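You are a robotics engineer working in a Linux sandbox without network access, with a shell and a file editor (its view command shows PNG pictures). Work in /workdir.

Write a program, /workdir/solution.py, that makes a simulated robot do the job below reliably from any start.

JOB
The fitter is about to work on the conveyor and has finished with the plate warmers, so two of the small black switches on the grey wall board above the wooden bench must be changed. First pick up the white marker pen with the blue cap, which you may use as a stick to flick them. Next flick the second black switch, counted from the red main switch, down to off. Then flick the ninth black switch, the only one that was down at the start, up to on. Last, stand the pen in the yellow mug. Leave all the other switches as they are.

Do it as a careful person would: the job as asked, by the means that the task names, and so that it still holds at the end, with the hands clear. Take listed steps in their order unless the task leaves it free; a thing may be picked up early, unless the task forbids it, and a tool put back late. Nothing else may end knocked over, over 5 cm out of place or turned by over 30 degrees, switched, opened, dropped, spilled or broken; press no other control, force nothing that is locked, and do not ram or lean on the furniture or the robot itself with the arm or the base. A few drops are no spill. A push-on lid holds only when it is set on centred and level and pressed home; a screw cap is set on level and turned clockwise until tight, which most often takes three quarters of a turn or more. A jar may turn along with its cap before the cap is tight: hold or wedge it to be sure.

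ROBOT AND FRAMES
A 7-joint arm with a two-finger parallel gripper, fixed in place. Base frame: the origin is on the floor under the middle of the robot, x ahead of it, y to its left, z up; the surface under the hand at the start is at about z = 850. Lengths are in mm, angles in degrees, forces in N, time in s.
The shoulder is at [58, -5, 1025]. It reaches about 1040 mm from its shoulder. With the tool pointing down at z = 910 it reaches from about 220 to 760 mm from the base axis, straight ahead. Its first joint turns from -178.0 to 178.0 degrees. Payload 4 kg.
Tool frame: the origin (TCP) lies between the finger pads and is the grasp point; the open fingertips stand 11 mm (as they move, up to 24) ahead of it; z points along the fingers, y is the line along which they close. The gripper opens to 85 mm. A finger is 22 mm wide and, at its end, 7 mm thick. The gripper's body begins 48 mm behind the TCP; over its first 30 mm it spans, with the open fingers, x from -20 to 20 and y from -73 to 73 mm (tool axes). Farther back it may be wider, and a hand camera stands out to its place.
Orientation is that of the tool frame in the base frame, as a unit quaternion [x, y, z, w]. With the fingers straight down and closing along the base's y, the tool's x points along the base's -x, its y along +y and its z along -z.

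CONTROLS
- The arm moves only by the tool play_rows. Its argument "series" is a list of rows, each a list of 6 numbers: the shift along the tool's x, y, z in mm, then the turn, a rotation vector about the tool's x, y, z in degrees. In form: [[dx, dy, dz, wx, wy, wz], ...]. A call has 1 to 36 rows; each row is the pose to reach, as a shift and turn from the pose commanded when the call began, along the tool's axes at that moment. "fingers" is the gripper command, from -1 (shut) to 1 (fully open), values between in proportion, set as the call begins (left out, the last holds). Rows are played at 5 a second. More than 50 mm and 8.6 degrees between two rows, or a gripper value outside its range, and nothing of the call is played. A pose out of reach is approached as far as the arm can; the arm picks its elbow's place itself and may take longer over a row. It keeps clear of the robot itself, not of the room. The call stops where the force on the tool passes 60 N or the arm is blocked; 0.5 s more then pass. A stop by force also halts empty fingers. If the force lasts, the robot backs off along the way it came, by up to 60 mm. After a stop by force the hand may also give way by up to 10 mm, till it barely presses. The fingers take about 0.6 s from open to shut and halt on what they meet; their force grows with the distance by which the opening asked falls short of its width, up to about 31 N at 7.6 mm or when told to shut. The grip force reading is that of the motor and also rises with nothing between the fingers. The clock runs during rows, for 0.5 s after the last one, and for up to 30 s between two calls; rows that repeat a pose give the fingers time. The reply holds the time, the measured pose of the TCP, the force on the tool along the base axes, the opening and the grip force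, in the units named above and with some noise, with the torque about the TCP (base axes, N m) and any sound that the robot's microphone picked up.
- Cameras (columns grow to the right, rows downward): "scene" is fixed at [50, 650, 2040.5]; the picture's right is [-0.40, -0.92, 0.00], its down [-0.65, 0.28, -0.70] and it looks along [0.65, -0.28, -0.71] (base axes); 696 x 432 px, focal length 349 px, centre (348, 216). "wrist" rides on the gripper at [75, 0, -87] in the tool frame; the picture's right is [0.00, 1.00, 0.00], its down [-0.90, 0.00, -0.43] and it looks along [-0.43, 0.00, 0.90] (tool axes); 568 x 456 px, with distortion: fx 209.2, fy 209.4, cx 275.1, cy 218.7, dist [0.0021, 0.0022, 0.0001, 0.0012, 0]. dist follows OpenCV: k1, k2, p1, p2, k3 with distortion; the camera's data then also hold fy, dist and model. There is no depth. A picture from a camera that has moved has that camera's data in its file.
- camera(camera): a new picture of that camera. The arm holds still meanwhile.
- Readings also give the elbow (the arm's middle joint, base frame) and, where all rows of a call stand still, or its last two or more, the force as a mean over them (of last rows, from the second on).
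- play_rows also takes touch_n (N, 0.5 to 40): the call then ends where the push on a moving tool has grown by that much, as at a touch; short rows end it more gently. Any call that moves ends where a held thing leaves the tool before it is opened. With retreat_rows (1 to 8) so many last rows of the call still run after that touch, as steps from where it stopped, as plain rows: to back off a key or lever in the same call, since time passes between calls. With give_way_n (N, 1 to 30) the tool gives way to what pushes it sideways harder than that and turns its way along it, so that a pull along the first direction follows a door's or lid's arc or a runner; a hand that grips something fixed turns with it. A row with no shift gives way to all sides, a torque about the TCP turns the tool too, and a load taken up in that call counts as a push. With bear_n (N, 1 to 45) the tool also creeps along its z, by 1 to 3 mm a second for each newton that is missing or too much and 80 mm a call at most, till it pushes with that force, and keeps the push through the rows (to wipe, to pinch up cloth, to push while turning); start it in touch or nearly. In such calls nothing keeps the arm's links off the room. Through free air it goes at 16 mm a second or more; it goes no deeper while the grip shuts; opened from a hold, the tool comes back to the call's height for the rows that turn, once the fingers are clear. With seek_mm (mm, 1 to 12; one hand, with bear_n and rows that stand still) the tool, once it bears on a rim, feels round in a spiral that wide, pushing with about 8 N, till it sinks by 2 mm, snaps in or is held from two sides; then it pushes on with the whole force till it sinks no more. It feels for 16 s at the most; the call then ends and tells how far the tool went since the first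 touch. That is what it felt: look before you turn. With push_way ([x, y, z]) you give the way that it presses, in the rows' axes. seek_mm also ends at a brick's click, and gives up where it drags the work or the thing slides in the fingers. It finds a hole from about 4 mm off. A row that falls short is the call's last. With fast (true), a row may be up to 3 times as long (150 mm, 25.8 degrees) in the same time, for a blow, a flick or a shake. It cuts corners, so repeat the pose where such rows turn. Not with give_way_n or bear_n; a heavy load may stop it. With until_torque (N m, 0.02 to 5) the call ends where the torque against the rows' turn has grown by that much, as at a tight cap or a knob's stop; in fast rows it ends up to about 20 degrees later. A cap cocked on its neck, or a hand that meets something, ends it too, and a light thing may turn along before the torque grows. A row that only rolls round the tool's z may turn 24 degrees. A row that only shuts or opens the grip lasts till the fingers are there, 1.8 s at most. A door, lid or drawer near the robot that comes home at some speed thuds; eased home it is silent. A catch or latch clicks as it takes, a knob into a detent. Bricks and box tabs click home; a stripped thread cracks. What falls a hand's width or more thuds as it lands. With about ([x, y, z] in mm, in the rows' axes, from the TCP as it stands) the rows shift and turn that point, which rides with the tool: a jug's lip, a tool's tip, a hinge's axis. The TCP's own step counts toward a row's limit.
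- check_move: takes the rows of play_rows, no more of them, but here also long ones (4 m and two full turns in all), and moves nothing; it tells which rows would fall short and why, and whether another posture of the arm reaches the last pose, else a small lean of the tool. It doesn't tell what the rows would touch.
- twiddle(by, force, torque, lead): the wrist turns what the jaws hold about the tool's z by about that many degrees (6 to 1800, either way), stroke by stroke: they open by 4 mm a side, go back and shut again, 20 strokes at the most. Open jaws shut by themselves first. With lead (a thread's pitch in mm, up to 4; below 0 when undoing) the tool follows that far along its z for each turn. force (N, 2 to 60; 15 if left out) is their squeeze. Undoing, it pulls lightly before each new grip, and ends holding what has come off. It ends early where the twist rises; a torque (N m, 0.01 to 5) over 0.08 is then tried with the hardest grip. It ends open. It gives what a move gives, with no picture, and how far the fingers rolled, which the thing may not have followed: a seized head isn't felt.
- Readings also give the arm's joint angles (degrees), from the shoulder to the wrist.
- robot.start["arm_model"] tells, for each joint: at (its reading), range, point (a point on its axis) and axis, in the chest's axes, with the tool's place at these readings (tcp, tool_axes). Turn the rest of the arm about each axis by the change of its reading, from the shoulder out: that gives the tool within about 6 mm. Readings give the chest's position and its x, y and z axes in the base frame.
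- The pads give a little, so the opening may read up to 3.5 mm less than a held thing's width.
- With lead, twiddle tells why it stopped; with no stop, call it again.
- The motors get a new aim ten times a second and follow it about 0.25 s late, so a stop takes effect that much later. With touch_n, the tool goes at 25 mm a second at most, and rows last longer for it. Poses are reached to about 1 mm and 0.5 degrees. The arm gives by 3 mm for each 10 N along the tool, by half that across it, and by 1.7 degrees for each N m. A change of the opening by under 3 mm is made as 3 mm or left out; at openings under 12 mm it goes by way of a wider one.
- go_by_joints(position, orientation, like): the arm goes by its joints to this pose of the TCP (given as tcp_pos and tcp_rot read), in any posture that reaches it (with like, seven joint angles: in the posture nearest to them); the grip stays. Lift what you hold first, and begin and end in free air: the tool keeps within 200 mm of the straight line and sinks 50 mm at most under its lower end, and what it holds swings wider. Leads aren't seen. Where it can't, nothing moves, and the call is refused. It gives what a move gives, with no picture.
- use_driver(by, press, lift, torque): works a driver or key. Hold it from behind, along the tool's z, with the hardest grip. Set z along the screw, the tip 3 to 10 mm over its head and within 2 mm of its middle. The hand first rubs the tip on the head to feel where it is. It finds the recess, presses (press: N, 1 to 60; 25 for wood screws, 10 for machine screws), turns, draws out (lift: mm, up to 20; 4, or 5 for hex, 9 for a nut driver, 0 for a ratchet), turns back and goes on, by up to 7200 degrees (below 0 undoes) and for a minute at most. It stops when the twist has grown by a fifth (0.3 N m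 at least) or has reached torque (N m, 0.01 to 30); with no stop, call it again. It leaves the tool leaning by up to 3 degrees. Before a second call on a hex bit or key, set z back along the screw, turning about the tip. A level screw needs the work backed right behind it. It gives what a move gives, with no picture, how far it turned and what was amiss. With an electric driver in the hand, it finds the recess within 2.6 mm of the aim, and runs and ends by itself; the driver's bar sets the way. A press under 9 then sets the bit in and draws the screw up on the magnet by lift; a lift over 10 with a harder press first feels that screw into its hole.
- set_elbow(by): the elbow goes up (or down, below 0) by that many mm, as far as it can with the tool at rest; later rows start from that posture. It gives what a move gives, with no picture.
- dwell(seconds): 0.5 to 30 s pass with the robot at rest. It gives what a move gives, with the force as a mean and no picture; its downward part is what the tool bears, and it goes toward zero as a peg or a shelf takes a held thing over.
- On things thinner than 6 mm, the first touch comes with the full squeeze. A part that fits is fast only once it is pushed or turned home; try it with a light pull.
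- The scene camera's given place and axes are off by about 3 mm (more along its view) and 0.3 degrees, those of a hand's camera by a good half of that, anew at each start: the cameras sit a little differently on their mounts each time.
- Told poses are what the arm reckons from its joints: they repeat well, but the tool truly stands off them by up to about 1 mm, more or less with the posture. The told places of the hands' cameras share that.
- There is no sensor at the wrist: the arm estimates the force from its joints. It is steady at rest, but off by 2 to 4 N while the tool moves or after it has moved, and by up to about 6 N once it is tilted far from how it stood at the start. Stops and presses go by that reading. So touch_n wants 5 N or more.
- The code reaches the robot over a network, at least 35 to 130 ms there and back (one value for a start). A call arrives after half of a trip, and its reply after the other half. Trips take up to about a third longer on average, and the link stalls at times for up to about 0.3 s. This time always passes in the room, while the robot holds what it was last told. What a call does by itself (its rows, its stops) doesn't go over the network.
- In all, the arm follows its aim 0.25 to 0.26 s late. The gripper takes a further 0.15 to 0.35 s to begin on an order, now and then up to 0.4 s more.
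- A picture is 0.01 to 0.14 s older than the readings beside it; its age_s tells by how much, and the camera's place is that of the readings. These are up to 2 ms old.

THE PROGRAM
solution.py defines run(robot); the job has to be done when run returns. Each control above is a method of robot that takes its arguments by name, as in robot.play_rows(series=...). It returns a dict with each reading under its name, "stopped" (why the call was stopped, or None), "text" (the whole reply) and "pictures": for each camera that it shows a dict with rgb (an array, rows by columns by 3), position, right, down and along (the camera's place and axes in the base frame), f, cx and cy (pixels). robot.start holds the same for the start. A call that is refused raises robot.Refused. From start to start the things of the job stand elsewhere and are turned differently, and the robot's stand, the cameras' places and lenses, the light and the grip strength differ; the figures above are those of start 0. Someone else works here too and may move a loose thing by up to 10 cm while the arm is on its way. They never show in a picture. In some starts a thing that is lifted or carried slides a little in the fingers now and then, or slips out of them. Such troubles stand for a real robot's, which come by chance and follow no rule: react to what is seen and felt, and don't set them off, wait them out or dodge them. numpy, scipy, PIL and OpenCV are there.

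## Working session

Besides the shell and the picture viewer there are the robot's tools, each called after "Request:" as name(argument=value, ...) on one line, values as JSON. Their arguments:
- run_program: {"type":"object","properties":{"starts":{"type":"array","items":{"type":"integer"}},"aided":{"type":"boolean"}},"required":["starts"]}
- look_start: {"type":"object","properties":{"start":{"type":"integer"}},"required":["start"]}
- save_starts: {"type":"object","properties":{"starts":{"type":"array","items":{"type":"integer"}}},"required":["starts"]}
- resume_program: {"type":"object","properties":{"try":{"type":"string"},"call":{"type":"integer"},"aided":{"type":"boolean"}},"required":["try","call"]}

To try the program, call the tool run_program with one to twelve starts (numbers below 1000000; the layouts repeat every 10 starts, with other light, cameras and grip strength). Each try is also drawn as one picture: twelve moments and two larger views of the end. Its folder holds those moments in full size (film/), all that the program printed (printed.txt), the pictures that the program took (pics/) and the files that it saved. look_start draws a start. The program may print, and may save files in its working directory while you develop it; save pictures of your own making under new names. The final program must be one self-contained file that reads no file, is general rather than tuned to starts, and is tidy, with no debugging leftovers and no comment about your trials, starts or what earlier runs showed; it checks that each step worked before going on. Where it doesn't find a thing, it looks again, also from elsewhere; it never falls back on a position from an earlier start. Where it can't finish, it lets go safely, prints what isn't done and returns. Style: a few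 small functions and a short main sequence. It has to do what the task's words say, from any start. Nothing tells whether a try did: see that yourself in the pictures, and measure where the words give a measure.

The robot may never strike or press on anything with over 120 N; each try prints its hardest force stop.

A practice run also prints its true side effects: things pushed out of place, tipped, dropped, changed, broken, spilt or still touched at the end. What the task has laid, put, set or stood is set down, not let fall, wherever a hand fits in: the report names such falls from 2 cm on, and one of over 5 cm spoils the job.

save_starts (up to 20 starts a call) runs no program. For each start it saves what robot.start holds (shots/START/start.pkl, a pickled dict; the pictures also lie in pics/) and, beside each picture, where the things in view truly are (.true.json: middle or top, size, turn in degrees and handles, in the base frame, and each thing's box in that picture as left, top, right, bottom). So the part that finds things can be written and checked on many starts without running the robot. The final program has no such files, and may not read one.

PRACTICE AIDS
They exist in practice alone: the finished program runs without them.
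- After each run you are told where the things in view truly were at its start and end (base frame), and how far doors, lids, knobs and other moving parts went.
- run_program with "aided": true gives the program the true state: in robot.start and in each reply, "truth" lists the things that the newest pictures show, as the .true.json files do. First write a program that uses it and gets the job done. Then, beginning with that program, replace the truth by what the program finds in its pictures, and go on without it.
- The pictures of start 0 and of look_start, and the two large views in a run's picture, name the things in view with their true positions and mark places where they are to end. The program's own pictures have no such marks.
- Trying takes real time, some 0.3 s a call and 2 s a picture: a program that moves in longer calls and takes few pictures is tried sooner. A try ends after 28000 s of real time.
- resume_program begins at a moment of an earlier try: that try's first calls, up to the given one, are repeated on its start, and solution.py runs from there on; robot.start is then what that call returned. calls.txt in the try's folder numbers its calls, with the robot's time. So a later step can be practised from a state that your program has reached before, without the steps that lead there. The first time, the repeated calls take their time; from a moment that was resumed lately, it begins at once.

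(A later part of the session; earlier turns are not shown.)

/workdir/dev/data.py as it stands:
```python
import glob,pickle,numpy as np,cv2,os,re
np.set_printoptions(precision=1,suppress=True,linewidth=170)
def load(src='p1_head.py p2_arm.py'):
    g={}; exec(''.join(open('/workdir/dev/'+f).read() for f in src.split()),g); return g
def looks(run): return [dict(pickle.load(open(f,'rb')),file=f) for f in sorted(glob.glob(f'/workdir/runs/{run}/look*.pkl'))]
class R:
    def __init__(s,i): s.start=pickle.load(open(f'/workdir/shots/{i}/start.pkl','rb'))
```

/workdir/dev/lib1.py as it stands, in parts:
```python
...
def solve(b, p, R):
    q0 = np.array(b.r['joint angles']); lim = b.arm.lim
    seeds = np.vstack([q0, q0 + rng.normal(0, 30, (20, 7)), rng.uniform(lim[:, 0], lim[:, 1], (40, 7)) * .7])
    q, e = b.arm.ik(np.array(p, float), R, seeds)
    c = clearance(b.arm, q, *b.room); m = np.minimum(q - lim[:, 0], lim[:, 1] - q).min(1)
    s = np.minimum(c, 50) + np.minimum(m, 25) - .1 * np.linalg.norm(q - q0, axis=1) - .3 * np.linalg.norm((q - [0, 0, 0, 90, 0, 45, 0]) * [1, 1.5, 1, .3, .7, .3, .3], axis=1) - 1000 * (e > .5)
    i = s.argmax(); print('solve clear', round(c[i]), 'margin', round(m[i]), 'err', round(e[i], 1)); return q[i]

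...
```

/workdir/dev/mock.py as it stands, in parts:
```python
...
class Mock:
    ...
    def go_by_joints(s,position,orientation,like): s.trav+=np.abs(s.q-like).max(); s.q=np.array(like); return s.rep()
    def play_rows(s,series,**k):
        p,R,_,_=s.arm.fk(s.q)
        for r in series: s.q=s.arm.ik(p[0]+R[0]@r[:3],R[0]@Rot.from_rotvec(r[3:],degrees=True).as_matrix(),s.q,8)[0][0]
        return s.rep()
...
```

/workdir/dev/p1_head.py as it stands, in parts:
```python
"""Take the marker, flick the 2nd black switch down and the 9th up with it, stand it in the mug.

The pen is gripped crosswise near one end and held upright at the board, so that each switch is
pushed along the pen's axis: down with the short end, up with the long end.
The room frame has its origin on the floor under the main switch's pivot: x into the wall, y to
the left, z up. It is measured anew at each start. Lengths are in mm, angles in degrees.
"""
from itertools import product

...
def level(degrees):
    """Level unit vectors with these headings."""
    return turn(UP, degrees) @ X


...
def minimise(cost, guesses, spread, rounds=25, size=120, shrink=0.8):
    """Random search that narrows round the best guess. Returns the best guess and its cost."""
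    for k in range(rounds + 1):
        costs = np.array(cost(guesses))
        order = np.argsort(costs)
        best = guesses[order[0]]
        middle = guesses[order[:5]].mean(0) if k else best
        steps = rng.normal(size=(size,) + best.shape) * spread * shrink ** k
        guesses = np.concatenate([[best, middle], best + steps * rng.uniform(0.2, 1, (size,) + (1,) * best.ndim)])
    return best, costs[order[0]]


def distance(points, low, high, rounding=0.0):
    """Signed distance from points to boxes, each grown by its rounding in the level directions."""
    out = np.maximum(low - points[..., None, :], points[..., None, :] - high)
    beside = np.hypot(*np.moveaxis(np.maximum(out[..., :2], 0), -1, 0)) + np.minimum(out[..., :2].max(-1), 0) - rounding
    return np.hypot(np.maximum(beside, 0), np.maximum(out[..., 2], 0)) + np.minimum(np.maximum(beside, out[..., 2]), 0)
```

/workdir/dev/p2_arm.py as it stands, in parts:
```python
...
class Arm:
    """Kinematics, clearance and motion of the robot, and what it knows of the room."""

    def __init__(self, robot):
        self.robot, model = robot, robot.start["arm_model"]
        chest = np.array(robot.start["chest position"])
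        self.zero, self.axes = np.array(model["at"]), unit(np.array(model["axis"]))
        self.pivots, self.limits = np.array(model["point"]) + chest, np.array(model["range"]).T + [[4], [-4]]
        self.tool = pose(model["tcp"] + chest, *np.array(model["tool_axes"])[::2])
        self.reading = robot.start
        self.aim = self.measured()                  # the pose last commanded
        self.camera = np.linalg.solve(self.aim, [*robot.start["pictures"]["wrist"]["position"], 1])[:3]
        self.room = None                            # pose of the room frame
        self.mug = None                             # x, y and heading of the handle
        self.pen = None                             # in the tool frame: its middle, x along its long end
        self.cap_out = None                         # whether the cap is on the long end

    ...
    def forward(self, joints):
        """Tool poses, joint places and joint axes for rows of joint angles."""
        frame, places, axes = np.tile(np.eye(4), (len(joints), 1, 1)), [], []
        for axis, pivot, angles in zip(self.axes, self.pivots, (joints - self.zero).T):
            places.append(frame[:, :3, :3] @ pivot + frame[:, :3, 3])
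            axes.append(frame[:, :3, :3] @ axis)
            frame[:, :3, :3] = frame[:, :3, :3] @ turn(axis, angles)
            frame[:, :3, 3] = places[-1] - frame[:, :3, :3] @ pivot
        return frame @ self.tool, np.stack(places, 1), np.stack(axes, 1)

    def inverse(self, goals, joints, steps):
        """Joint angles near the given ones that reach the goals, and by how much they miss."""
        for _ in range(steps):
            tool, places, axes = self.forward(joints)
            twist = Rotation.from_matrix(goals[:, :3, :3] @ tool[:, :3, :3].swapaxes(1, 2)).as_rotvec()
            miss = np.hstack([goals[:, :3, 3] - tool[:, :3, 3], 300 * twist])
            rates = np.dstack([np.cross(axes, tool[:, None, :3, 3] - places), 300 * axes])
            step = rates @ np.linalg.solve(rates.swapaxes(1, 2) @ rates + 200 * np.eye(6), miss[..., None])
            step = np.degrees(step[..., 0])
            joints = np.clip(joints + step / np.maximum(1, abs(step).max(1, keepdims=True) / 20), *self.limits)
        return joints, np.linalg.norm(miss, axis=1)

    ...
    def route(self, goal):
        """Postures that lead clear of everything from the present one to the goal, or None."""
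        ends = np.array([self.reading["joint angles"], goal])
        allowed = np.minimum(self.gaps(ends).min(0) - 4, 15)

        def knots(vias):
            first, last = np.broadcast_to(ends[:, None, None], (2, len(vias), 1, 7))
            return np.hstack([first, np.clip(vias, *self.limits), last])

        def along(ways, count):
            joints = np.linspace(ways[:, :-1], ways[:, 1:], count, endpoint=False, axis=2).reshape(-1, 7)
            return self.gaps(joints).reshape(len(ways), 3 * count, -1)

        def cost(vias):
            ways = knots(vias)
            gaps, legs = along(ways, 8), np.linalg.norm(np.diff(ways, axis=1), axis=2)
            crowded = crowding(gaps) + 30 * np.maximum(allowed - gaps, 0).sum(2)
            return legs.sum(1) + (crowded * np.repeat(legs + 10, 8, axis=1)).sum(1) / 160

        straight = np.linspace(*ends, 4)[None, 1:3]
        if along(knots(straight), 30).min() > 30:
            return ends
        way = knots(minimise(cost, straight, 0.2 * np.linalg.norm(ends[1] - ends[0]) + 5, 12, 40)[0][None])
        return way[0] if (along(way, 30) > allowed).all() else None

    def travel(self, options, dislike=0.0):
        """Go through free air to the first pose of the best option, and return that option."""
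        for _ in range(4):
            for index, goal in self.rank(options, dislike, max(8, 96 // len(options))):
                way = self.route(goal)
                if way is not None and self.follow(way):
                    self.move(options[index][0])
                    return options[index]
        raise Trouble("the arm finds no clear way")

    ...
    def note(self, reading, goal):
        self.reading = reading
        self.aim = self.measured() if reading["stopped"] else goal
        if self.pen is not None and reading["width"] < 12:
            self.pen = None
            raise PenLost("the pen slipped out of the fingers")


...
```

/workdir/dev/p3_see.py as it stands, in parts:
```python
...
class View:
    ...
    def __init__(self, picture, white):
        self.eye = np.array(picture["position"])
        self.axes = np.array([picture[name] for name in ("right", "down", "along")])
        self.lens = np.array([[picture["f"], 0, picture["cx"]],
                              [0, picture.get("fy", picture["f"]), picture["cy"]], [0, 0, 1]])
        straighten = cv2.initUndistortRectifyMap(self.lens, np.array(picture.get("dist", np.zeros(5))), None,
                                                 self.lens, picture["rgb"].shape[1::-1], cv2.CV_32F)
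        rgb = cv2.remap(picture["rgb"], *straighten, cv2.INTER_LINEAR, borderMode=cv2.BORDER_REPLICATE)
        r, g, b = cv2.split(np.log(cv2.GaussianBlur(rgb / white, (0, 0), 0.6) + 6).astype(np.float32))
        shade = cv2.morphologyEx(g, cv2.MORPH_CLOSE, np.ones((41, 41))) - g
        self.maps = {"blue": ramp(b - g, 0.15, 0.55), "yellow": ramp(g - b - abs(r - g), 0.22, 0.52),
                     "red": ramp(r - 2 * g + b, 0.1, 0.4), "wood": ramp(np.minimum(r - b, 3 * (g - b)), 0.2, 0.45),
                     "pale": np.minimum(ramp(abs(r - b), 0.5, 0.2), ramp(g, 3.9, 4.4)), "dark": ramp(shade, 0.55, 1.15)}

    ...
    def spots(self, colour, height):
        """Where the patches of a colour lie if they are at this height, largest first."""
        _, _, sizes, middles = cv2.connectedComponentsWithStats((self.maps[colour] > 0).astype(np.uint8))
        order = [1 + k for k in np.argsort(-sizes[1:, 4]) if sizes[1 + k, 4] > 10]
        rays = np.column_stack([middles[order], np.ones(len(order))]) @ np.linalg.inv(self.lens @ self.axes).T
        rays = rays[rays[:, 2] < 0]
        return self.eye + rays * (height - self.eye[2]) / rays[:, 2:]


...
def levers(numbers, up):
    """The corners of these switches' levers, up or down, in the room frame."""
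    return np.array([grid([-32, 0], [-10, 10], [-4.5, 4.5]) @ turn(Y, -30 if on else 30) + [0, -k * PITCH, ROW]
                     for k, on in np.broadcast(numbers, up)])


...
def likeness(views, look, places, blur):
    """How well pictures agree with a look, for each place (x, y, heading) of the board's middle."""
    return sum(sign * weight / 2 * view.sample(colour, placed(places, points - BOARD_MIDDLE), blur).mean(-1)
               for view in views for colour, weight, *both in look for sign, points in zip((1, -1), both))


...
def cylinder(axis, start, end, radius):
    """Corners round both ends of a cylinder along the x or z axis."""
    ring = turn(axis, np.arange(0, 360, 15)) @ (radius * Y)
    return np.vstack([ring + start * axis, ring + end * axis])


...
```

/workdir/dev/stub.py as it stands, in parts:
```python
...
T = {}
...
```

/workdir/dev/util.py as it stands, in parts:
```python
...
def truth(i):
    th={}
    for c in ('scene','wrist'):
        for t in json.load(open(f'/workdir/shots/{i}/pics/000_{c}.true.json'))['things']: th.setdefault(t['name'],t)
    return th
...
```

```bash
cd /workdir/dev; mkdir -p old; cp p1_head.py p2_arm.py p3_see.py p4_job.py old/; cat > main.py <<'E'
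"""Take the marker, flick the 2nd black switch down and the 9th up with it, stand it in the mug.

The pen is gripped crosswise near one end. At the board it is held upright, so that its short end
pushes each switch along the pen's axis; its long end goes into the mug.
The room frame has its origin on the floor under the main switch's pivot: x into the wall, y to
the left, z up. It is measured anew on each run. Lengths are in mm, angles in degrees.
A "place" is x, y and a heading in the base frame; a "pose" is a 4 x 4 matrix.
"""
from itertools import product

import cv2
import numpy as np
from scipy.ndimage import map_coordinates
from scipy.spatial.transform import Rotation

X, Y, UP = np.eye(3)
BENCH, ROW, PITCH = 850.0, 1435.0, 58.0     # bench top, height and spacing of the switch pivots
BLACK = np.arange(1, 13)                    # the black switches; 0 is the red main switch
TO_OFF, TO_ON = 2, 9
PEN_HALF, PEN_RADIUS = 66.5, 9.0
MUG_RADIUS, MUG_FLOOR, MUG_RIM = 39.0, BENCH + 8, BENCH + 92
OPENING = 38.0                              # of the empty hand
rng = np.random.default_rng(0)


class Trouble(Exception):
    """A step did not work."""


# ---------------------------------------------------------------- geometry

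def unit(v):
    return v / np.linalg.norm(v, axis=-1, keepdims=True)


def turn(axis, degrees):
    return Rotation.from_rotvec(np.multiply.outer(degrees, axis), degrees=True).as_matrix()


def level(degrees):
    """Level unit vectors with these headings."""
    return turn(UP, degrees) @ X


def heading(frame):
    return np.degrees(np.arctan2(frame[1, 0], frame[0, 0]))


def pose(position, x, z):
    """A pose with this x axis and a z axis as near to z as may be."""
    x, y = unit(x), unit(np.cross(z, x))
    return np.vstack([np.column_stack([x, y, np.cross(x, y), position]), [0, 0, 0, 1]])


def shifted(frame, shift):
    return pose(shift, X, UP) @ frame


def apply(frame, points):
    return np.asarray(points) @ frame[:3, :3].T + frame[:3, 3]


def placed(places, points):
    """The points of a model, moved to each of these places."""
    return points @ turn(UP, places[..., 2]).swapaxes(-1, -2) + places[..., None, :] * [1, 1, 0]


def grid(*values):
    return np.array(list(product(*map(np.atleast_1d, values))), float)


def cylinder(axis, start, end, radius):
    """Corners round both ends of a cylinder along the x or z axis."""
    ring = turn(axis, np.arange(0, 360, 15)) @ (radius * Y)
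    return np.vstack([ring + start * axis, ring + end * axis])


def distance(points, low, high, rounding=0.0):
    """Signed distance from points to boxes, each grown by its rounding in the level directions."""
    out = np.maximum(low - points[..., None, :], points[..., None, :] - high)
    beside = np.linalg.norm(np.maximum(out[..., :2], 0), axis=-1) + np.minimum(out[..., :2].max(-1), 0) - rounding
    return np.hypot(np.maximum(beside, 0), np.maximum(out[..., 2], 0)) + np.minimum(np.maximum(beside, out[..., 2]), 0)


def minimise(cost, guesses, spread, rounds=14, size=40):
    """Random search that narrows round the best guess. Returns the best guess and its cost."""
    for k in range(rounds + 1):
        costs = np.array(cost(guesses))
        order = np.argsort(costs)
        best = guesses[order[0]]
        middle = guesses[order[:5]].mean(0) if k else best
        steps = rng.normal(size=(size,) + best.shape) * spread * 0.8 ** k
        guesses = np.concatenate([[best, middle], best + steps * rng.uniform(0.2, 1, (size,) + (1,) * best.ndim)])
    return best, costs[order[0]]


# ---------------------------------------------------------------- the shapes of things

def levers(numbers, up):
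    """The corners of these switches' levers, up or down, in the room frame."""
    return np.array([grid([-32, 0], [-10, 10], [-4.5, 4.5]) @ turn(Y, -30 if on else 30) + [0, -k * PITCH, ROW]
                     for k, on in np.broadcast(numbers, up)])


# Boxes (low corner, high corner) round what the arm keeps clear of: room frame, then base frame.
FURNITURE = np.array([
    [(-464, -890, 0), (86, 210, BENCH)],            # bench
    [(-164, -810, 800), (-4, -410, 950)],           # test pump: tank, cylinder, lever, gauge, knob, hose
    [(-110, -530, 900), (-58, -425, 1110)],
    [(-100, -620, 1050), (-68, -500, 1175)],
    [(-100, -760, 1130), (-68, -620, 1260)],
    [(-160, -765, 900), (-70, -610, 1030)],
    [(-195, -745, 870), (-164, -695, 925)],
    [(-335, -815, 800), (-295, -580, 880)],
    [(-310, -865, 800), (-120, -800, 1010)],
    [(-435, -672, 800), (-373, -426, 868)],         # pliers
    [(-264, -135, 800), (-204, 150, 1120)],         # standpipes
    [(-150, -290, 800), (30, 170, 1020)],           # taps
    [(86, -2000, 0), (300, 2000, 3000)],            # wall
    [(2, -750, 1300), (86, 50, 3000)],              # board and its conduits
    [(-32, -708, 1414), (2, 12, 1456)]], float)     # switches
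STAND = np.array([
    [(-80, 155, 700), (-20, 215, 1500)],            # mast and its head
    [(-85, 100, 1480), (60, 260, 1610)],
    [(5, -55, 700), (115, 55, 1060)]], float)       # the arm's own foot

# The hand in the tool frame: as balls (x, y, z, radius), and as the corners of what hides the view.
HAND = np.array([(x, side * y, z, r) for side in (-1, 1) for x, y, z, r in [
    (-5, 21, 16, 7), (5, 21, 16, 7), (0, 22, 0, 12), (0, 30, -16, 13), (0, 40, -30, 13), (0, 48, -48, 12),
    (0, 56, -70, 12), (0, 22, -65, 24), (52, 20, -165, 32)]] + [(0, 0, -100, 42), (0, 0, -140, 45)], float)
HAND_OUTLINE = np.vstack([grid([-12, 12], [-28, 28], 25), grid([-20, 20], [-73, 73], -48)])

PEN_PARTS = [("pale", -PEN_HALF, 17, PEN_RADIUS), ("blue", 17, 57, 10.5), ("pale", 57, PEN_HALF, PEN_RADIUS)]
PEN_PARTS = [(colour, start, end, cylinder(X, start, end, radius)) for colour, start, end, radius in PEN_PARTS]
MUG_BODY = np.vstack([cylinder(UP, BENCH, BENCH, 33), cylinder(UP, BENCH + 10, MUG_RIM, MUG_RADIUS)])
MUG_HANDLE = [grid([30, 68], [-5, 5], [BENCH + 74, BENCH + 82]), grid([64, 73], [-5, 5], [BENCH + 24, BENCH + 78])]

# What the room looks like: a colour, its weight, points that have it and points beside them that don't.
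BENCH_LOOK = [
    ("wood", 3, np.vstack([grid([-440, -350], range(-860, 200, 95), BENCH),
                           grid(range(-260, 20, 90), [-350, 190], BENCH)]),
     np.vstack([grid(-540, range(-860, 200, 115), BENCH), grid(range(-440, 70, 100), [-930, 250], BENCH)])),
    ("red", 1, grid([-150, -115], [-425, -465, -505], 950), grid([-230, -100], -300, BENCH)),      # the pump
    ("yellow", 2, grid(6, range(-535, -160, 41), 1565),                                            # the board's sign
     np.vstack([grid(6, range(-535, -160, 123), [1520, 1610]), grid(6, [-570, -130], [1555, 1575])]))]
BOARD_LOOK = [
    ("red", 1, levers([0], True).mean(1), levers([-1, 1], True).mean(1)),
    ("dark", 2, levers(BLACK, BLACK != TO_ON).mean(1),
     np.vstack([levers(BLACK - 0.5, True).mean(1), grid(0, -PITCH * BLACK, ROW + 50)]))]
BOARD_MIDDLE = -5 * PITCH * Y


def room_at(place):
    """The room frame, given the place of the board's middle."""
    return pose(placed(place, -BOARD_MIDDLE[None])[0], level(place[2]), UP)


def lying(place):
    """The pose of a pen on the bench, with x toward its cap."""
    return pose([*place[:2], BENCH + PEN_RADIUS], level(place[2]), UP)


# ---------------------------------------------------------------- seeing

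def ramp(value, low, high):
    return np.clip((value - low) / (high - low), 0, 1).astype(np.float32) * 2 - 1


def white_of(picture):
    """A picture's colour cast, from the grey things in it."""
    pixels = picture["rgb"].reshape(-1, 3)[::7] + 1.0
    grey = pixels[(pixels.max(1) < 250) & (pixels.min(1) > 35) & (pixels[:, 0] < 1.55 * pixels[:, 2])]
    return np.median(grey / grey.mean(1, keepdims=True), axis=0) if len(grey) else np.ones(3)


class View:
    """A picture as maps of the colours that matter: 1 where a pixel has one, -1 where not, 0 where hidden."""

    def __init__(self, picture, white, hidden=()):
        lens = np.array([[picture["f"], 0, picture["cx"]], [0, picture.get("fy", picture["f"]), picture["cy"]], UP])
        self.eye, self.shape = np.array(picture["position"]), picture["rgb"].shape[:2]
        self.projection = lens @ [picture[axis] for axis in ("right", "down", "along")]
        straighten = cv2.initUndistortRectifyMap(lens, np.array(picture.get("dist", np.zeros(5))), None, lens,
                                                 self.shape[::-1], cv2.CV_32F)
        rgb = cv2.remap(picture["rgb"], *straighten, cv2.INTER_LINEAR, borderMode=cv2.BORDER_REPLICATE)
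        r, g, b = cv2.split(np.log(cv2.GaussianBlur(rgb / white, (0, 0), 0.6) + 6).astype(np.float32))
        shade = cv2.morphologyEx(g, cv2.MORPH_CLOSE, np.ones((41, 41))) - g
        clear = 1 - self.outline(*hidden)
        self.maps = {"blue": ramp(b - g, 0.15, 0.55),
                     "pale": np.minimum(ramp(abs(r - b), 0.55, 0.25), ramp(g, 3.9, 4.4)),
                     "yellow": clear * ramp(g - b - abs(r - g), 0.27, 0.57),
                     "red": clear * ramp(r - 2 * g + b, 0.1, 0.4),
                     "wood": clear * ramp(np.minimum(r - b, 3 * (g - b)), 0.2, 0.45),
                     "dark": clear * ramp(shade, 0.55, 1.15)}

    def pixels(self, points):
        local = (points - self.eye) @ self.projection.T
        return np.clip(local[..., :2] / np.maximum(local[..., 2:], 0.01), -2000, 2000)

    def sample(self, colour, points, blur):
        smooth = cv2.GaussianBlur(self.maps[colour], (0, 0), blur)
        return map_coordinates(smooth, np.moveaxis(self.pixels(points)[..., ::-1], -1, 0), order=1)

    def outline(self, *solids):
        """The mask of convex solids, each given by its corners."""
        mask = np.zeros(self.shape, np.uint8)
        for corners in solids:
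            cv2.fillConvexPoly(mask, cv2.convexHull((16 * self.pixels(corners)).astype(np.int32)), 1, shift=4)
        return mask

    def count(self, colour, mask):
        """The mask's pixels that have the colour, less those that don't."""
        return cv2.mean(self.maps[colour], mask)[0] * cv2.countNonZero(mask)

    def share(self, colour, corners):
        """That count for a solid, over the whole of its outline: 1 if all of it shows in the colour."""
        area = cv2.contourArea(cv2.convexHull(self.pixels(corners).astype(np.float32)))
        return self.count(colour, self.outline(corners)) / (area + 1)

    def spots(self, colour, height):
        """Where the patches of a colour lie if they are at this height, largest first."""
        _, _, sizes, middles = cv2.connectedComponentsWithStats((self.maps[colour] > 0).astype(np.uint8))
        order = [1 + k for k in np.argsort(-sizes[1:, 4]) if sizes[1 + k, 4] > 15]
        rays = np.column_stack([middles[order], np.ones(len(order))]) @ np.linalg.inv(self.projection).T
        rays = rays[rays[:, 2] < 0]
        return self.eye + rays * (height - self.eye[2]) / rays[:, 2:]


def likeness(views, look, places, blur):
    """How well the views agree with a look, for each place of the board's middle."""
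    return sum(sign * weight / 2 * view.sample(colour, placed(places, points - BOARD_MIDDLE), blur).mean(-1)
               for view in views for colour, weight, *both in look for sign, points in zip((1, -1), both))


def find_room(views):
    """The room frame, roughly, from the bench, the pump and the board; or None."""
    for wood in (spot for view in views for spot in view.spots("wood", BENCH)[:2]):
        guesses = grid(range(-300, 301, 50), range(-300, 301, 50), range(0, 360, 5))
        guesses[:, :2] += (wood + 250 * level(guesses[:, 2]))[:, :2]
        place, _ = minimise(lambda p: -likeness(views, BENCH_LOOK, p, 5), guesses, [60, 60, 6], 10, 120)
        place, cost = minimise(lambda p: -likeness(views, BENCH_LOOK + BOARD_LOOK, p, 1.5), place[None],
                               [40, 40, 4], 15, 120)
        if -cost > 4 + len(views):
            return room_at(place)
    return None


def find_board(view, room):
    """The room frame, exactly, from the row of switches seen from near; None unless they count out right."""
    offsets = grid(range(-70, 71, 7), range(-70, 71, 7), range(-6, 7, 2))
    guesses = [*apply(room, BOARD_MIDDLE)[:2], heading(room)] + offsets
    place, _ = minimise(lambda p: -likeness([view], BOARD_LOOK, p, 4), guesses, [6, 6, 1.5], 8, 120)
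    row = levers(BLACK, BLACK != TO_ON)
    fit, _ = minimise(lambda fits: [-view.count("dark", view.outline(*apply(room_at(f[:3]), row + f[3] * UP)))
                                    for f in fits], np.r_[place, 0][None], [5, 3, 1, 3], size=60)
    room = room_at(fit[:3])
    red = view.share("red", apply(room, levers([0], True)[0]))
    return room if red > 0 and all(switch_is(view, room, k, k != TO_ON) for k in range(1, TO_ON + 1)) else None


def switch_is(view, room, number, up):
    """Whether the view shows this switch up, or down."""
    asked, other = (view.share("dark", corners) for corners in apply(room, levers(number, [up, not up])))
    return asked > max(other + 0.25, 0)


def bench_spots(view, room, colour, height):
    """The largest patches of a colour that lie over the bench, outside the pump."""
    spots = view.spots(colour, height)
    feet = apply(np.linalg.inv(room), spots) * [1, 1, 0] + BENCH * UP
    bench, pump = distance(feet, FURNITURE[:2, 0], FURNITURE[:2, 1]).T
    return spots[(bench < 15) & (pump > 0)][:4]


def pen_match(view, pen):
    """For the blue and for the white of a pen in this pose: the colour's count there, and the area."""
    abreast = (view.eye - pen[:3, 3]) @ pen[:3, 0]
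    masks, nearer = {"blue": 0, "pale": 0}, np.uint8(0)
    for colour, _, _, corners in sorted(PEN_PARTS, key=lambda part: max(part[1] - abreast, abreast - part[2])):
        mask = view.outline(apply(pen, corners))
        masks[colour], nearer = masks[colour] | (mask & ~nearer), nearer | mask
    return np.array([(view.count(colour, mask), cv2.countNonZero(mask) + 1) for colour, mask in masks.items()])


def find_pen(view, room):
    """The place of the pen lying on the bench, or None."""
    for cap in bench_spots(view, room, "blue", BENCH + PEN_RADIUS):
        guesses = grid(*cap[:2], range(0, 360, 5))
        guesses[:, :2] -= 37 * level(guesses[:, 2])[:, :2]
        place, _ = minimise(lambda ps: [-pen_match(view, lying(p))[:, 0].sum() for p in ps], guesses, 3)
        counts, areas = pen_match(view, lying(place)).T
        if (counts > 0.5 * areas).all() and areas.min() > 50:
            return place
    return None


def find_held_pen(view, tool, cap_out, depth):
    """The held pen's pose in the tool frame, with x along its long end, from its cap; or None."""
    def held(offset, pitch, ahead):
        along = turn(Y, pitch) @ X
        return pose(offset * along + ahead * UP, along, UP)

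    def blue(fit):
        return pen_match(view, tool @ held(*fit) @ pose(np.zeros(3), X if cap_out else -X, UP))[0]

    fit, _ = minimise(lambda fits: [5 * (f[2] - depth) ** 2 - blue(f)[0] for f in fits],
                      grid(range(0, 65, 8), range(-40, 41, 10), depth), [5, 6, 1.5])
    count, area = blue(fit)
    return held(*fit) if count > 0.2 * area else None


def find_mug(view, room):
    """The place of the mug, headed toward its handle; or None."""
    for spot in bench_spots(view, room, "yellow", BENCH + 60):
        place, _ = minimise(lambda ps: [-view.count("yellow", view.outline(placed(p, MUG_BODY))) for p in ps],
                            grid(*spot[:2], 0), [20, 20, 0])
        body = placed(place, MUG_BODY)
        if view.share("yellow", body) > 0.55:
            return max(grid(*place[:2], range(0, 360, 8)), key=lambda p: view.count(
                "yellow", view.outline(body, *(placed(p, part) for part in MUG_HANDLE))))
    return None


def mug_is_at(view, place):
    """Whether what shows of the mug's outline is yellow."""
    seen = view.maps["yellow"][view.outline(placed(place, MUG_BODY)) > 0]
    return seen.sum() >= 0.5 * abs(seen).sum()


def pen_is_in_mug(view, place):
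    """Whether a view from above shows the pen's colours within the mug's rim."""
    mouth = view.outline(placed(place, cylinder(UP, MUG_RIM, MUG_RIM, MUG_RADIUS - 7))) > 0
    return (np.maximum(view.maps["blue"], view.maps["pale"])[mouth] > 0).mean() > 0.08


# ---------------------------------------------------------------- the arm

def crowding(gaps):
    return (np.maximum(35 - gaps, 0) ** 2).sum(-1) / 40 + (np.maximum(10 - gaps, 0) ** 2).sum(-1)


class Arm:
    """Kinematics, clearance and motion of the robot, and what it knows of the room."""

    EASY_POSTURE = np.array([0, 10, 0, 90, 0, 45, 0.0])

    def __init__(self, robot):
        self.robot, self.reading, model = robot, robot.start, robot.start["arm_model"]
        chest, wrist = np.array(robot.start["chest position"]), robot.start["pictures"]["wrist"]
        self.zero, self.axes = np.array(model["at"]), unit(np.array(model["axis"]))
        self.pivots, self.limits = np.array(model["point"]) + chest, np.array(model["range"]).T + [[4], [-4]]
        self.tool = pose(model["tcp"] + chest, *np.array(model["tool_axes"])[::2])
        self.aim = self.measured()                  # the pose last commanded
        self.camera, self.white = apply(np.linalg.inv(self.aim), wrist["position"]), white_of(wrist)
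        self.room = None                            # the room frame's pose
        self.mug = None                             # the mug's place
        self.pen = None                             # the held pen's pose in the tool frame, x along its long end
        self.hold = None                            # whether that is the cap's end, and the grip's depth
        self.source = None                          # the place that the pen was taken from

    def measured(self):
        x, _, z = Rotation.from_quat(self.reading["tcp_rot"]).as_matrix().T
        return pose(self.reading["tcp_pos"], x, z)

    def look(self):
        """A view through the wrist camera. A held pen's pose is measured anew in it."""
        picture, tool = self.robot.camera(camera="wrist")["pictures"]["wrist"], self.measured()
        hidden = [apply(tool, HAND_OUTLINE)]
        if self.pen is not None:
            pen = find_held_pen(View(picture, self.white), tool, *self.hold)
            if pen is None:
                raise Trouble("the pen is not where it should be in the fingers")
            self.pen = pen
            hidden.append(apply(tool @ pen, cylinder(X, -PEN_HALF - 3, PEN_HALF + 3, 13)))
        return View(picture, self.white, hidden)

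    def forward(self, joints):
        """Tool poses, joint places and joint axes for rows of joint angles."""
        frame, places, axes = np.tile(np.eye(4), (len(joints), 1, 1)), [], []
        for axis, pivot, angles in zip(self.axes, self.pivots, (joints - self.zero).T):
            places.append(frame[:, :3, :3] @ pivot + frame[:, :3, 3])
            axes.append(frame[:, :3, :3] @ axis)
            frame[:, :3, :3] = frame[:, :3, :3] @ turn(axis, angles)
            frame[:, :3, 3] = places[-1] - frame[:, :3, :3] @ pivot
        return frame @ self.tool, np.stack(places, 1), np.stack(axes, 1)

    def inverse(self, goals, joints, steps):
        """Joint angles near the given ones that reach the goals, and by how much they miss."""
        for _ in range(steps):
            tool, places, axes = self.forward(joints)
            twist = Rotation.from_matrix(goals[:, :3, :3] @ tool[:, :3, :3].swapaxes(1, 2)).as_rotvec()
            miss = np.hstack([goals[:, :3, 3] - tool[:, :3, 3], 300 * twist])
            rates = np.dstack([np.cross(axes, tool[:, None, :3, 3] - places), 300 * axes])
            step = rates @ np.linalg.solve(rates.swapaxes(1, 2) @ rates + 200 * np.eye(6), miss[..., None])
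            step = np.degrees(step[..., 0])
            joints = np.clip(joints + step / np.maximum(1, abs(step).max(1, keepdims=True) / 20), *self.limits)
        return joints, np.linalg.norm(miss, axis=1)

    def gaps(self, joints, with_pen=True):
        """The distance from each ball of the arm, hand and pen to each obstacle."""
        tool, places, _ = self.forward(joints)
        shoulder, elbow, wrist = places[:, 1], places[:, 3], places[:, 5]
        links = np.concatenate([np.linspace(shoulder, elbow, 7)[2:], np.linspace(elbow, wrist, 5)[1:],
                                np.linspace(wrist, tool[:, :3, 3], 6)[1:3]]).swapaxes(0, 1)
        balls = np.vstack([HAND, [*self.camera, 26]])
        if with_pen and self.pen is not None:
            along = apply(self.pen, np.outer(np.linspace(-56, 56, 5), X))
            balls = np.vstack([balls, np.column_stack([along, np.full(5, 11)])])
        hand = balls[:, :3] @ tool[:, :3, :3].swapaxes(1, 2) + tool[:, None, :3, 3]
        points = np.concatenate([links, hand], 1)
        radii = np.r_[52, 52, 52, 55, 65, 55, 48, 45, 55, 48, 45, balls[:, 3]]
        found = [distance(apply(np.linalg.inv(self.room), points), FURNITURE[:, 0], FURNITURE[:, 1]),
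                 distance(points, STAND[:, 0], STAND[:, 1]) - 15]
        if self.mug is not None:
            feet = placed(self.mug, grid([0, 54], 0, BENCH))
            found.append(distance(points, feet, feet + np.outer([92, 84], UP), [MUG_RADIUS, 20]))
        return (np.concatenate(found, 2) - radii[:, None]).reshape(len(joints), -1)

    def weakness(self, joints):
        """How badly postures suit an upright push: it loads the weak wrist joints, or the wrist is straight."""
        tool, places, axes = self.forward(joints)
        leverage = abs((np.cross(tool[:, None, :3, 3] - places, UP) * axes).sum(2))[:, 4:].max(1)
        return np.maximum(leverage - 150, 0) + 4 * np.maximum(18 - abs(joints[:, 5]), 0)

    def rank(self, options, dislike, push):
        """Rank options, each a run of nearby tool poses. Returns (option's index, first posture), best first."""
        options, now, seeds = np.array(options), np.array(self.reading["joint angles"]), max(10, 240 // len(options))
        which = np.repeat(np.arange(len(options)), seeds)
        joints = self.EASY_POSTURE + rng.normal(size=(len(which), 7)) * [45, 20, 55, 20, 60, 50, 90]
        joints[::seeds] = now
        cost, postures = np.broadcast_to(dislike, len(options))[which].astype(float), []
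        for goals in options[which].swapaxes(0, 1):
            joints, miss = self.inverse(goals, joints, 8 if postures else 30)
            postures.append(joints)
            gaps = self.gaps(joints, with_pen=False)
            slack = np.minimum(joints - self.limits[0], self.limits[1] - joints)
            cost += (crowding(gaps) + (np.maximum(20 - slack, 0) ** 2).sum(1) / 4) / options.shape[1]
            cost[(miss > 1) | (gaps.min(1) < -2)] = np.inf
        cost += 0.3 * np.linalg.norm((postures[0] - self.EASY_POSTURE) * [1, 1.5, 1, 0.3, 0.7, 0.3, 0.3], axis=1)
        cost += 0.2 * np.linalg.norm(postures[0] - now, axis=1) + push * self.weakness(postures[-1])
        return [(which[i], postures[0][i]) for i in np.argsort(cost)[:8] if np.isfinite(cost[i])]

    def route(self, goal):
        """Postures that lead clear of everything from the present one to the goal, or None."""
        ends = np.array([self.reading["joint angles"], goal])
        allowed = np.minimum(self.gaps(ends).min(0) - 4, 15)

        def knots(vias):
            first, last = np.broadcast_to(ends[:, None, None], (2, len(vias), 1, 7))
            return np.hstack([first, np.clip(vias, *self.limits), last])

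        def along(ways, count):
            joints = np.linspace(ways[:, :-1], ways[:, 1:], count, endpoint=False, axis=2).reshape(-1, 7)
            return self.gaps(joints).reshape(len(ways), 3 * count, -1)

        def cost(vias):
            ways = knots(vias)
            gaps, legs = along(ways, 8), np.linalg.norm(np.diff(ways, axis=1), axis=2)
            crowded = crowding(gaps) + 30 * np.maximum(allowed - gaps, 0).sum(2)
            return legs.sum(1) + (crowded * np.repeat(legs + 10, 8, axis=1)).sum(1) / 160

        straight = np.linspace(*ends, 4)[None, 1:3]
        if along(knots(straight), 30).min() > 30:
            return ends
        way = knots(minimise(cost, straight, 0.2 * np.linalg.norm(ends[1] - ends[0]) + 5, 12)[0][None])
        return way[0] if (along(way, 30) > allowed).all() else None

    def travel(self, options, dislike=0.0, push=False):
        """Go through free air to the first pose of the best option, and return that option."""
        for _ in range(4):
            for index, goal in self.rank(options, dislike, push):
                way = self.route(goal)
                if way is not None and self.follow(way):
                    self.move(options[index][0])
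                    return options[index]
        raise Trouble("the arm finds no clear way")

    def follow(self, way):
        """Go along a route by the joints. Returns whether its end was reached."""
        for start, end in zip(way, way[1:]):
            steps = np.linspace(start, end, 2 + int(abs(end - start).max() / 45))[1:]
            for joints, tool in zip(steps, self.forward(steps)[0]):
                try:
                    self.note(self.robot.go_by_joints(
                        position=tool[:3, 3].tolist(), like=joints.tolist(),
                        orientation=Rotation.from_matrix(tool[:3, :3]).as_quat().tolist()), tool)
                except self.robot.Refused:
                    return False
                if self.reading["stopped"]:
                    return False
        return True

    def push(self, goal, step=30, **options):
        """Move the tool straight toward a pose. Returns whether nothing stopped it."""
        change = np.linalg.solve(self.aim, goal)
        row = np.r_[change[:3, 3], Rotation.from_matrix(change[:3, :3]).as_rotvec(degrees=True)]
        count = min(36, 1 + int(max(np.linalg.norm(row[:3]) / step, np.linalg.norm(row[3:]) / 6)))
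        self.note(self.robot.play_rows(series=np.linspace(0, row, count + 1)[1:].tolist(), **options), goal)
        return not self.reading["stopped"]

    def move(self, goal):
        """Move the tool straight to a pose through free air."""
        if not self.push(goal) or np.linalg.norm(self.reading["tcp_pos"] - goal[:3, 3]) > 5:
            raise Trouble("the hand did not get where it was sent")

    def lower(self, goal, leeway):
        """Feel down to a pose and ease off what is touched. Returns whether that was within leeway of its height."""
        self.push(shifted(goal, -8 * UP), step=5, touch_n=6)
        height = self.reading["tcp_pos"][2] - goal[2, 3]
        self.push(shifted(self.aim, 2.5 * UP))
        return height < leeway

    def grip(self, opening):
        self.note(self.robot.play_rows(series=[[0] * 6] * 6, fingers=opening / 42.5 - 1), self.aim)

    def release(self):
        self.pen = None
        self.grip(OPENING)

    def note(self, reading, goal):
        self.reading = reading
        self.aim = self.measured() if reading["stopped"] else goal
        if self.pen is not None and reading["width"] < 12:
            self.pen = None
            raise Trouble("the pen slipped out of the fingers")

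    def holding(self, end, point, direction, facing):
        """The tool pose that puts the pen's long (1) or short (-1) end on a point, the long end along direction."""
        return pose(point - end * PEN_HALF * direction, direction, facing) @ np.linalg.inv(self.pen)

    def viewing(self, target, away, yaw, pitch, roll=0):
        """The tool pose whose camera has the target this far off along the fingers; yaw 0 faces the wall."""
        x, _, z = (turn(UP, heading(self.room) + yaw) @ turn(Y, -pitch) @ turn(X, roll)).T
        tool = pose(np.zeros(3), z, x)
        return shifted(tool, target - away * x - apply(tool, self.camera))


# ---------------------------------------------------------------- the steps

def survey_room(arm):
    """Find the room roughly; if the first picture won't do, draw the hand in and add more."""
    picture, close = arm.robot.start["pictures"]["scene"], []
    for _ in range(4):
        arm.room = find_room([View(picture, white_of(picture))] + close)
        if arm.room is not None:
            return
        close.append(arm.look())
        arm.move(shifted(arm.aim, 30 * UP - 40 * unit(arm.aim[:3, 3] * [1, 1, 0])))
        picture = arm.robot.camera(camera="scene")["pictures"]["scene"]
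    raise Trouble("the bench and the board are not to be seen")


def survey_board(arm):
    """Measure the row of switches from near."""
    for middle, away in (5, 300), (4.5, 330), (4, 270):
        target = apply(arm.room, [0, -middle * PITCH, ROW])
        arm.travel([[arm.viewing(target, away, 0, pitch)] for pitch in (0, -8, 8)], [0, 5, 5])
        room = find_board(arm.look(), arm.room)
        if room is not None:
            arm.room = room
            return
    raise Trouble("the switches are not to be made out")


def search(arm, find, name):
    """Look over the bench, from one side after another, till a thing is found. Returns its place."""
    for x, y in (-270, -330), (-330, -130), (-290, -560), (-200, -330), (-380, -330):
        target = apply(arm.room, [x, y, BENCH])
        arm.travel([[arm.viewing(target, 420, yaw, pitch)] for yaw in (0, -30, 30) for pitch in (-80, -65)],
                   [0, 25, 10, 35, 10, 35])
        place = find(arm.look(), arm.room)
        if place is not None:
            return place
    raise Trouble(f"the {name} is not to be seen on the bench")


def look_into_mug(arm):
    """A view down on the mug, which lies to one side of a held pen in it."""
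    rim = np.array([*arm.mug[:2], MUG_RIM])
    arm.travel([[arm.viewing(rim + side * level(heading(arm.room) + yaw + 90), 280, yaw, -75)]
                for yaw in range(-30, 91, 30) for side in (-85, 85)])
    return arm.look()


def measure_mug(arm):
    for _ in range(3):
        if arm.mug is None:
            arm.mug = search(arm, find_mug, "mug")
        arm.mug = find_mug(look_into_mug(arm), arm.room)
        if arm.mug is not None:
            return
    raise Trouble("the mug is not to be made out")


def grasps(place):
    """Ways to take the pen, best by its bare end: tool poses down to it, and how much each way is disliked."""
    options, dislike = [], []
    for end, offset, pitch, roll in product((1, -1), (38, 30), (0, 10, 20), (0, -6, 6, -11, 11)):
        long_end = end * level(place[2])
        tool = pose(np.zeros(3), long_end, turn(long_end, roll) @ -UP) @ pose(np.zeros(3), *turn(Y, pitch).T[::2])
        down = -tool[2, :3]
        depth = 24 - (PEN_RADIUS - 1.5 - 11 * abs(down[0]) - 22 * abs(down[1])) / down[2]   # fingers clear the bench
        if depth < 22:
            tool[:3, 3] = lying(place)[:3, 3] - offset * long_end - depth * tool[:3, 2]
            options.append([shifted(tool, -back * tool[:3, 2]) for back in (90, 45, 20, 0)])
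            dislike.append(70 * (end < 0) + 3 * (38 - offset) + 15 * (depth - 16.5))
    return options, dislike


def reach_pen(arm):
    """Hover over the pen, following it if it is moved. Returns its place and the tool poses over and at it."""
    place = search(arm, find_pen, "pen")
    measure_mug(arm)
    for _ in range(4):
        over, _, _, at = arm.travel(*grasps(place))
        seen = find_pen(arm.look(), arm.room)
        if seen is None:
            place = search(arm, find_pen, "pen")
        elif abs(lying(seen) - lying(place))[:3] .dot([60, 0, 0, 1]).max() > 9:
            place = seen
        else:
            correction = lying(seen) @ np.linalg.inv(lying(place))
            return seen, correction @ over, correction @ at
    raise Trouble("the pen does not lie still")


def pick_pen(arm):
    arm.release()
    place, over, at = reach_pen(arm)
    try:
        arm.push(shifted(at, -25 * at[:3, 2]), step=5, touch_n=8)
        seen = find_pen(arm.look(), arm.room)
        if seen is None or np.linalg.norm(seen[:2] - place[:2]) > 6 or not arm.lower(at, 3):
            raise Trouble("the fingers did not get round the pen")
        arm.grip(0)
        if not 14 < arm.reading["width"] < 27:
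            arm.release()
            raise Trouble("the fingers did not close on the pen")
        held = np.linalg.solve(arm.measured(), lying(place))
        arm.source, arm.hold = place, (held[0, 0] > 0, held[2, 3] - held[0, 3] * held[2, 0] / held[0, 0])
        arm.pen = pose(held[:3, 3] * [1, 0, 1], held[:3, 0] * [1, 0, 1] * np.sign(held[0, 0]), UP)
    finally:
        arm.push(over)
    arm.look()


def lay_pen_down(arm):
    """Put the pen back where it was taken from."""
    middle = lying(arm.source)[:3, 3]
    options = []
    for yaw, aside in product((0, 180), (0, -25, 25)):
        along = level(arm.source[2] + yaw)
        at = arm.holding(0, middle + aside * np.cross(UP, along) + 3 * UP, along, -UP)
        options.append([shifted(at, lift * UP) for lift in (90, 40, 0)])
    over, _, at = arm.travel(options, [0, 15, 15] * 2)
    if arm.lower(shifted(at, -3 * UP), 15):
        arm.release()
    arm.move(over)


def stroke(arm, number, up, yaw):
    """Push a lever past its middle with the pen's short end, following the arc of its tip."""
    sign = 1 if up else -1

    def at(out, rise, facing):
        return arm.holding(-1, apply(arm.room, [-out, -number * PITCH, ROW + sign * rise]), -sign * UP, facing)

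    yaws = np.arange(-30, 31, 10)
    options = [[at(out, rise, facing) for out, rise in ((120, -36), (45, -36), (45, 10))]
               for facing in level(heading(arm.room) + yaws)]
    facing = arm.travel(options, abs(yaws - yaw), push=True)[0][:3, 2]
    try:
        for out in 70, 22, 22:
            arm.look()
            if arm.pen[:3, 3] @ arm.pen[:3, 0] > PEN_HALF - 15:
                raise Trouble("the pen has slid too far through the fingers")
            arm.move(at(out, -36, facing))
        past = -24
        for rise in range(-24, 32, 4):
            unstopped = arm.push(at(np.interp(past, [-20, -6], [22, 27]), rise, facing))
            past = sign * (apply(arm.measured() @ arm.pen, -PEN_HALF * X)[2] - ROW)
            if past > 1 or not unstopped:
                break
        arm.push(at(32, -30, facing))
    finally:
        arm.push(shifted(arm.aim, -90 * arm.room[:3, 0]))


def flick(arm, number, up):
    """Flick a switch till a picture shows it over, and put back a neighbour that went along."""
    for yaw in 0, 15, -15:
        stroke(arm, number, up, yaw)
        targets = apply(arm.room, grid(0, -PITCH * (number + np.array([-2, 2])), ROW))
        arm.travel([[arm.viewing(target, 240, 0, 0, roll)] for target in targets for roll in (0, 180)])
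        view = arm.look()
        for other in number - 1, number + 1:
            if other not in (TO_OFF, TO_ON) and switch_is(view, arm.room, other, False):
                flick(arm, other, True)
        if switch_is(view, arm.room, number, up):
            return
    raise Trouble(f"switch {number} does not go over")


def placings(arm):
    """Ways to stand the pen in the mug, leaning away from the hand: tool poses, and how much each is disliked."""
    options, dislike = [], []
    for forward, lean in product(level(np.arange(0, 360, 15)), np.radians([8, 15, 22])):
        foot = [*arm.mug[:2], MUG_FLOOR + 3] - forward * 42 * np.tan(lean)
        at = arm.holding(1, foot, -UP * np.cos(lean) - forward * np.sin(lean), forward)
        options.append([shifted(at, shift) for shift in (120 * UP - 70 * forward, 120 * UP, 60 * UP, 0 * UP,
                                                         -40 * at[:3, 2])])
        dislike.append(2 * abs(np.degrees(lean) - 15))
    return options, dislike


def reach_mug(arm):
    """Bring the pen over the mug, anew if either has shifted. Returns the tool poses over it, at it and off it."""
    for _ in range(4):
        measure_mug(arm)
        tip = apply(arm.pen, PEN_HALF * X)
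        before, over, _, at, off = arm.travel(*placings(arm))
        for stop in before, over:
            arm.move(stop)
            if not mug_is_at(arm.look(), arm.mug) or np.linalg.norm(apply(arm.pen, PEN_HALF * X) - tip) > 10:
                break
        else:
            return over, at, off
    raise Trouble("the pen can't be brought over the mug")


def stand_pen(arm):
    over, at, off = reach_mug(arm)
    try:
        if not arm.lower(at, 12) or not mug_is_at(arm.look(), arm.mug):
            raise Trouble("the pen did not reach the mug's floor")
        arm.release()
        arm.move(off)
    finally:
        arm.push(shifted(arm.aim, (over[2, 3] - arm.aim[2, 3]) * UP))
    if not pen_is_in_mug(look_into_mug(arm), arm.mug):
        raise Trouble("the pen is not to be seen in the mug")


def let_go(arm):
    """Lay a held pen down, if that can be done safely."""
    try:
        if arm.pen is not None:
            lay_pen_down(arm)
    except Trouble as trouble:
        print(f"While laying the pen down: {trouble}.")


def run(robot):
    arm = Arm(robot)
    todo = [("flick the second switch down", lambda: flick(arm, TO_OFF, False)),
            ("flick the ninth switch up", lambda: flick(arm, TO_ON, True)),
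            ("stand the pen in the mug", lambda: stand_pen(arm))]
    surveyed = False
    for _ in range(8):
        try:
            if not surveyed:
                arm.release()
                survey_room(arm)
                survey_board(arm)
                surveyed = True
            if arm.pen is None:
                pick_pen(arm)
            while todo:
                todo[0][1]()
                todo.pop(0)
            print("Done: second switch off, ninth switch on, pen in the mug.")
            return
        except Trouble as trouble:
            print(f"Trouble: {trouble}.")
            let_go(arm)
    print("Not done:", "; ".join(name for name, _ in todo))
E
cat > wrap.py <<'E'


# ---- development logging
import pickle, inspect, time
N = [0]
LAST = {}
def _wrap():
    init, look, note, follow, lower, push = Arm.__init__, Arm.look, Arm.note, Arm.follow, Arm.lower, Arm.push
    def init2(self, robot):
        init(self, robot); cam = robot.camera
        class P:
            def __getattr__(s, k): return getattr(robot, k)
            def camera(s, camera):
                r = cam(camera=camera); LAST['r'] = r; return r
        self.robot = P()
    def look2(self):
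        old = self.pen
        try: return look(self)
        finally:
            r = LAST['r']
            if old is not None and self.pen is not None and np.linalg.norm(apply(old, 66*X)-apply(self.pen, 66*X)) > 6:
                print(f" hold t{self.reading['t']:.0f}", old[[0,2],3].round().tolist(), round(np.degrees(np.arcsin(old[2,0]))), '->', self.pen[[0,2],3].round().tolist(), round(np.degrees(np.arcsin(self.pen[2,0]))))
            pickle.dump(dict(pic=r['pictures']['wrist'], truth=r.get('truth'), tool=self.measured(), pen=self.pen, hold=self.hold, room=self.room, mug=self.mug, white=self.white, where=inspect.stack()[1].function, reading={k: v for k, v in self.reading.items() if k not in ('pictures', 'truth')}), open(f'look{N[0]:02d}.pkl', 'wb')); N[0] += 1
    def note2(self, reading, goal):
        if reading['stopped'] and 'touch' not in reading['stopped']: print(' STOP', reading['t'], reading['stopped'][:60], reading['tcp_pos'], reading['contact_force'])
        note(self, reading, goal)
    def follow2(self, way):
        ok = follow(self, way)
        if not ok: print(' follow failed', self.reading['t'])
        return ok
    def lower2(self, goal, leeway):
        ok = lower(self, goal, leeway); print(f" lower {self.reading['tcp_pos'][2]-2.5-goal[2,3]:.1f}", ok); return ok
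    def push2(self, goal, *a, **k):
        ok = push(self, goal, *a, **k); f = inspect.stack()[1]
        if f.function == 'stroke' and 'unstopped' in f.code_context[0]:
            e = apply(np.linalg.inv(self.room) @ self.measured() @ self.pen, -PEN_HALF * X)
            LAST.setdefault('s', []).append(f"{e[2]-ROW:.0f}/{-e[0]:.0f}/{self.reading['contact_force'][2]:.0f}"); LAST['q'] = np.round(self.reading['joint angles']).astype(int).tolist()
        elif LAST.get('s'): print(' stroke', self.hold[0], *LAST.pop('s')[1:], LAST['q'])
        return ok
    Arm.__init__, Arm.look, Arm.note, Arm.follow, Arm.lower, Arm.push = init2, look2, note2, follow2, lower2, push2
_wrap()
E
cat > t_all.py <<'E'
from data import *
import util,time
g=load('main.py'); globals().update({k:v for k,v in g.items() if not k.startswith('__') and k!='R'})
np.set_printoptions(precision=1,linewidth=200)
def room_true(i):
    Rr,t=util.room(i); return pose(Rr@[664,450,0]+t,Rr[:,0],UP)
def tr(l,name): return next((t for t in l['truth'] if t['name']==name),None)
def view(l,w):
    hid=[apply(l['tool'],HAND_OUTLINE)]
    if l['pen'] is not None: hid.append(apply(l['tool']@l['pen'],cylinder(X,-PEN_HALF-3,PEN_HALF+3,13)))
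    return View(l['pic'],w,hid)
if __name__=='__main__':
  for i in range(1,11):
    L=looks('007_start2' if i==2 else f'008_start{i}'); w=white_of(R(i).start['pictures']['wrist']); T=room_true(i); m=util.truth(i%10)['mug']; mug=np.r_[np.array(m['centre'][:2])-17*level(m['yaw'])[:2],m['yaw']]
    out=[]
    for k,l in enumerate(L):
        v=view(l,w)
        if l['where']=='fine_room':
            r=find_board(v,T); out.append(f"board {None if r is None else (apply(np.linalg.solve(T,r),BOARD_MIDDLE)-BOARD_MIDDLE)[:2]} red {v.share('red',apply(T,levers([0],True)[0])):.1f}")
        if l['where']=='survey_bench' or l['where']=='pick_pen' and l['pen'] is None:
            p=find_pen(v,T); t=tr(l,'marker pen'); out.append('p-' if p is None else f"p{np.hypot(*(p[:2]-t['centre'][:2])):.0f}")
        if l['where']=='survey_bench' or l['where']=='stand_pen' and L[k-1]['where']!='stand_pen':
            f=find_mug(v,T); out.append('m-' if f is None else f"m{np.hypot(*(f-mug)[:2]):.0f}/{(f[2]-mug[2]+180)%360-180:.0f}/{v.share('yellow',placed(f,MUG_BODY)):.2f}"); out.append('in' if pen_is_in_mug(v,mug) else 'out')
        elif l['where']=='stand_pen' and l['pen'] is not None:
            s=v.maps['yellow'][v.outline(placed(mug,MUG_BODY))>0]; out.append(f"at{s.sum()/abs(s).sum():.2f}")
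    print(i,*out)
E
python3 t_all.py
```

```text
1 board [-2.6 -2. ] red 0.0 p2 m3/3/0.93 out p4 p5 m4/139/0.82 out at0.95 at0.90 p3 m4/3/0.93 out
2 board [1.1 0.5] red 0.1 p4 m6/2/0.94 out p1 p0 m3/-6/0.72 out at0.99 at0.80 p- m- in
3 board [-0.5  2.7] red 0.0 p4 m3/-3/0.93 out p4 p4 m4/5/0.88 out at0.90 at0.70 p- m- in
4 board [ 0.5 -0.2] red 0.1 p1 m3/1/0.87 out p1 p1 m2/1/0.77 out at0.81 at0.61 p- m- in
5 board [2.4 0.3] red 0.1 p2 m2/-1/0.92 out p1 p2 m1/-1/0.87 out at1.00 at0.78 p- m- in
6 board [1.2 0.8] red 0.1 p3 m3/1/0.83 out p1 p1 m1/161/0.72 out at0.88 at0.50 p- m- in
7 board [3.  0.8] red 0.2 p3 m1/2/0.78 out p2 p2 m1/2/0.80 out at0.88 at0.57 p- m- in
8 board [ 1.  -0.9] red 0.1 p2 m1/52/0.92 out p2 p2 p4 m2/52/0.91 out p3 p2 m1/-68/0.87 out at0.87 at0.69 p- m- in
9 board None red 0.0 p2 m2/-101/0.95 out p2 p2 p2 m2/-101/0.94 out p3 p3 m3/-5/0.89 out at0.71 at0.65 p- m- in
10 board [1.9 0.7] red 0.2 p4 m0/3/0.65 out p4 p4 m1/3/0.77 out at0.93 at0.54 p- m- in
```

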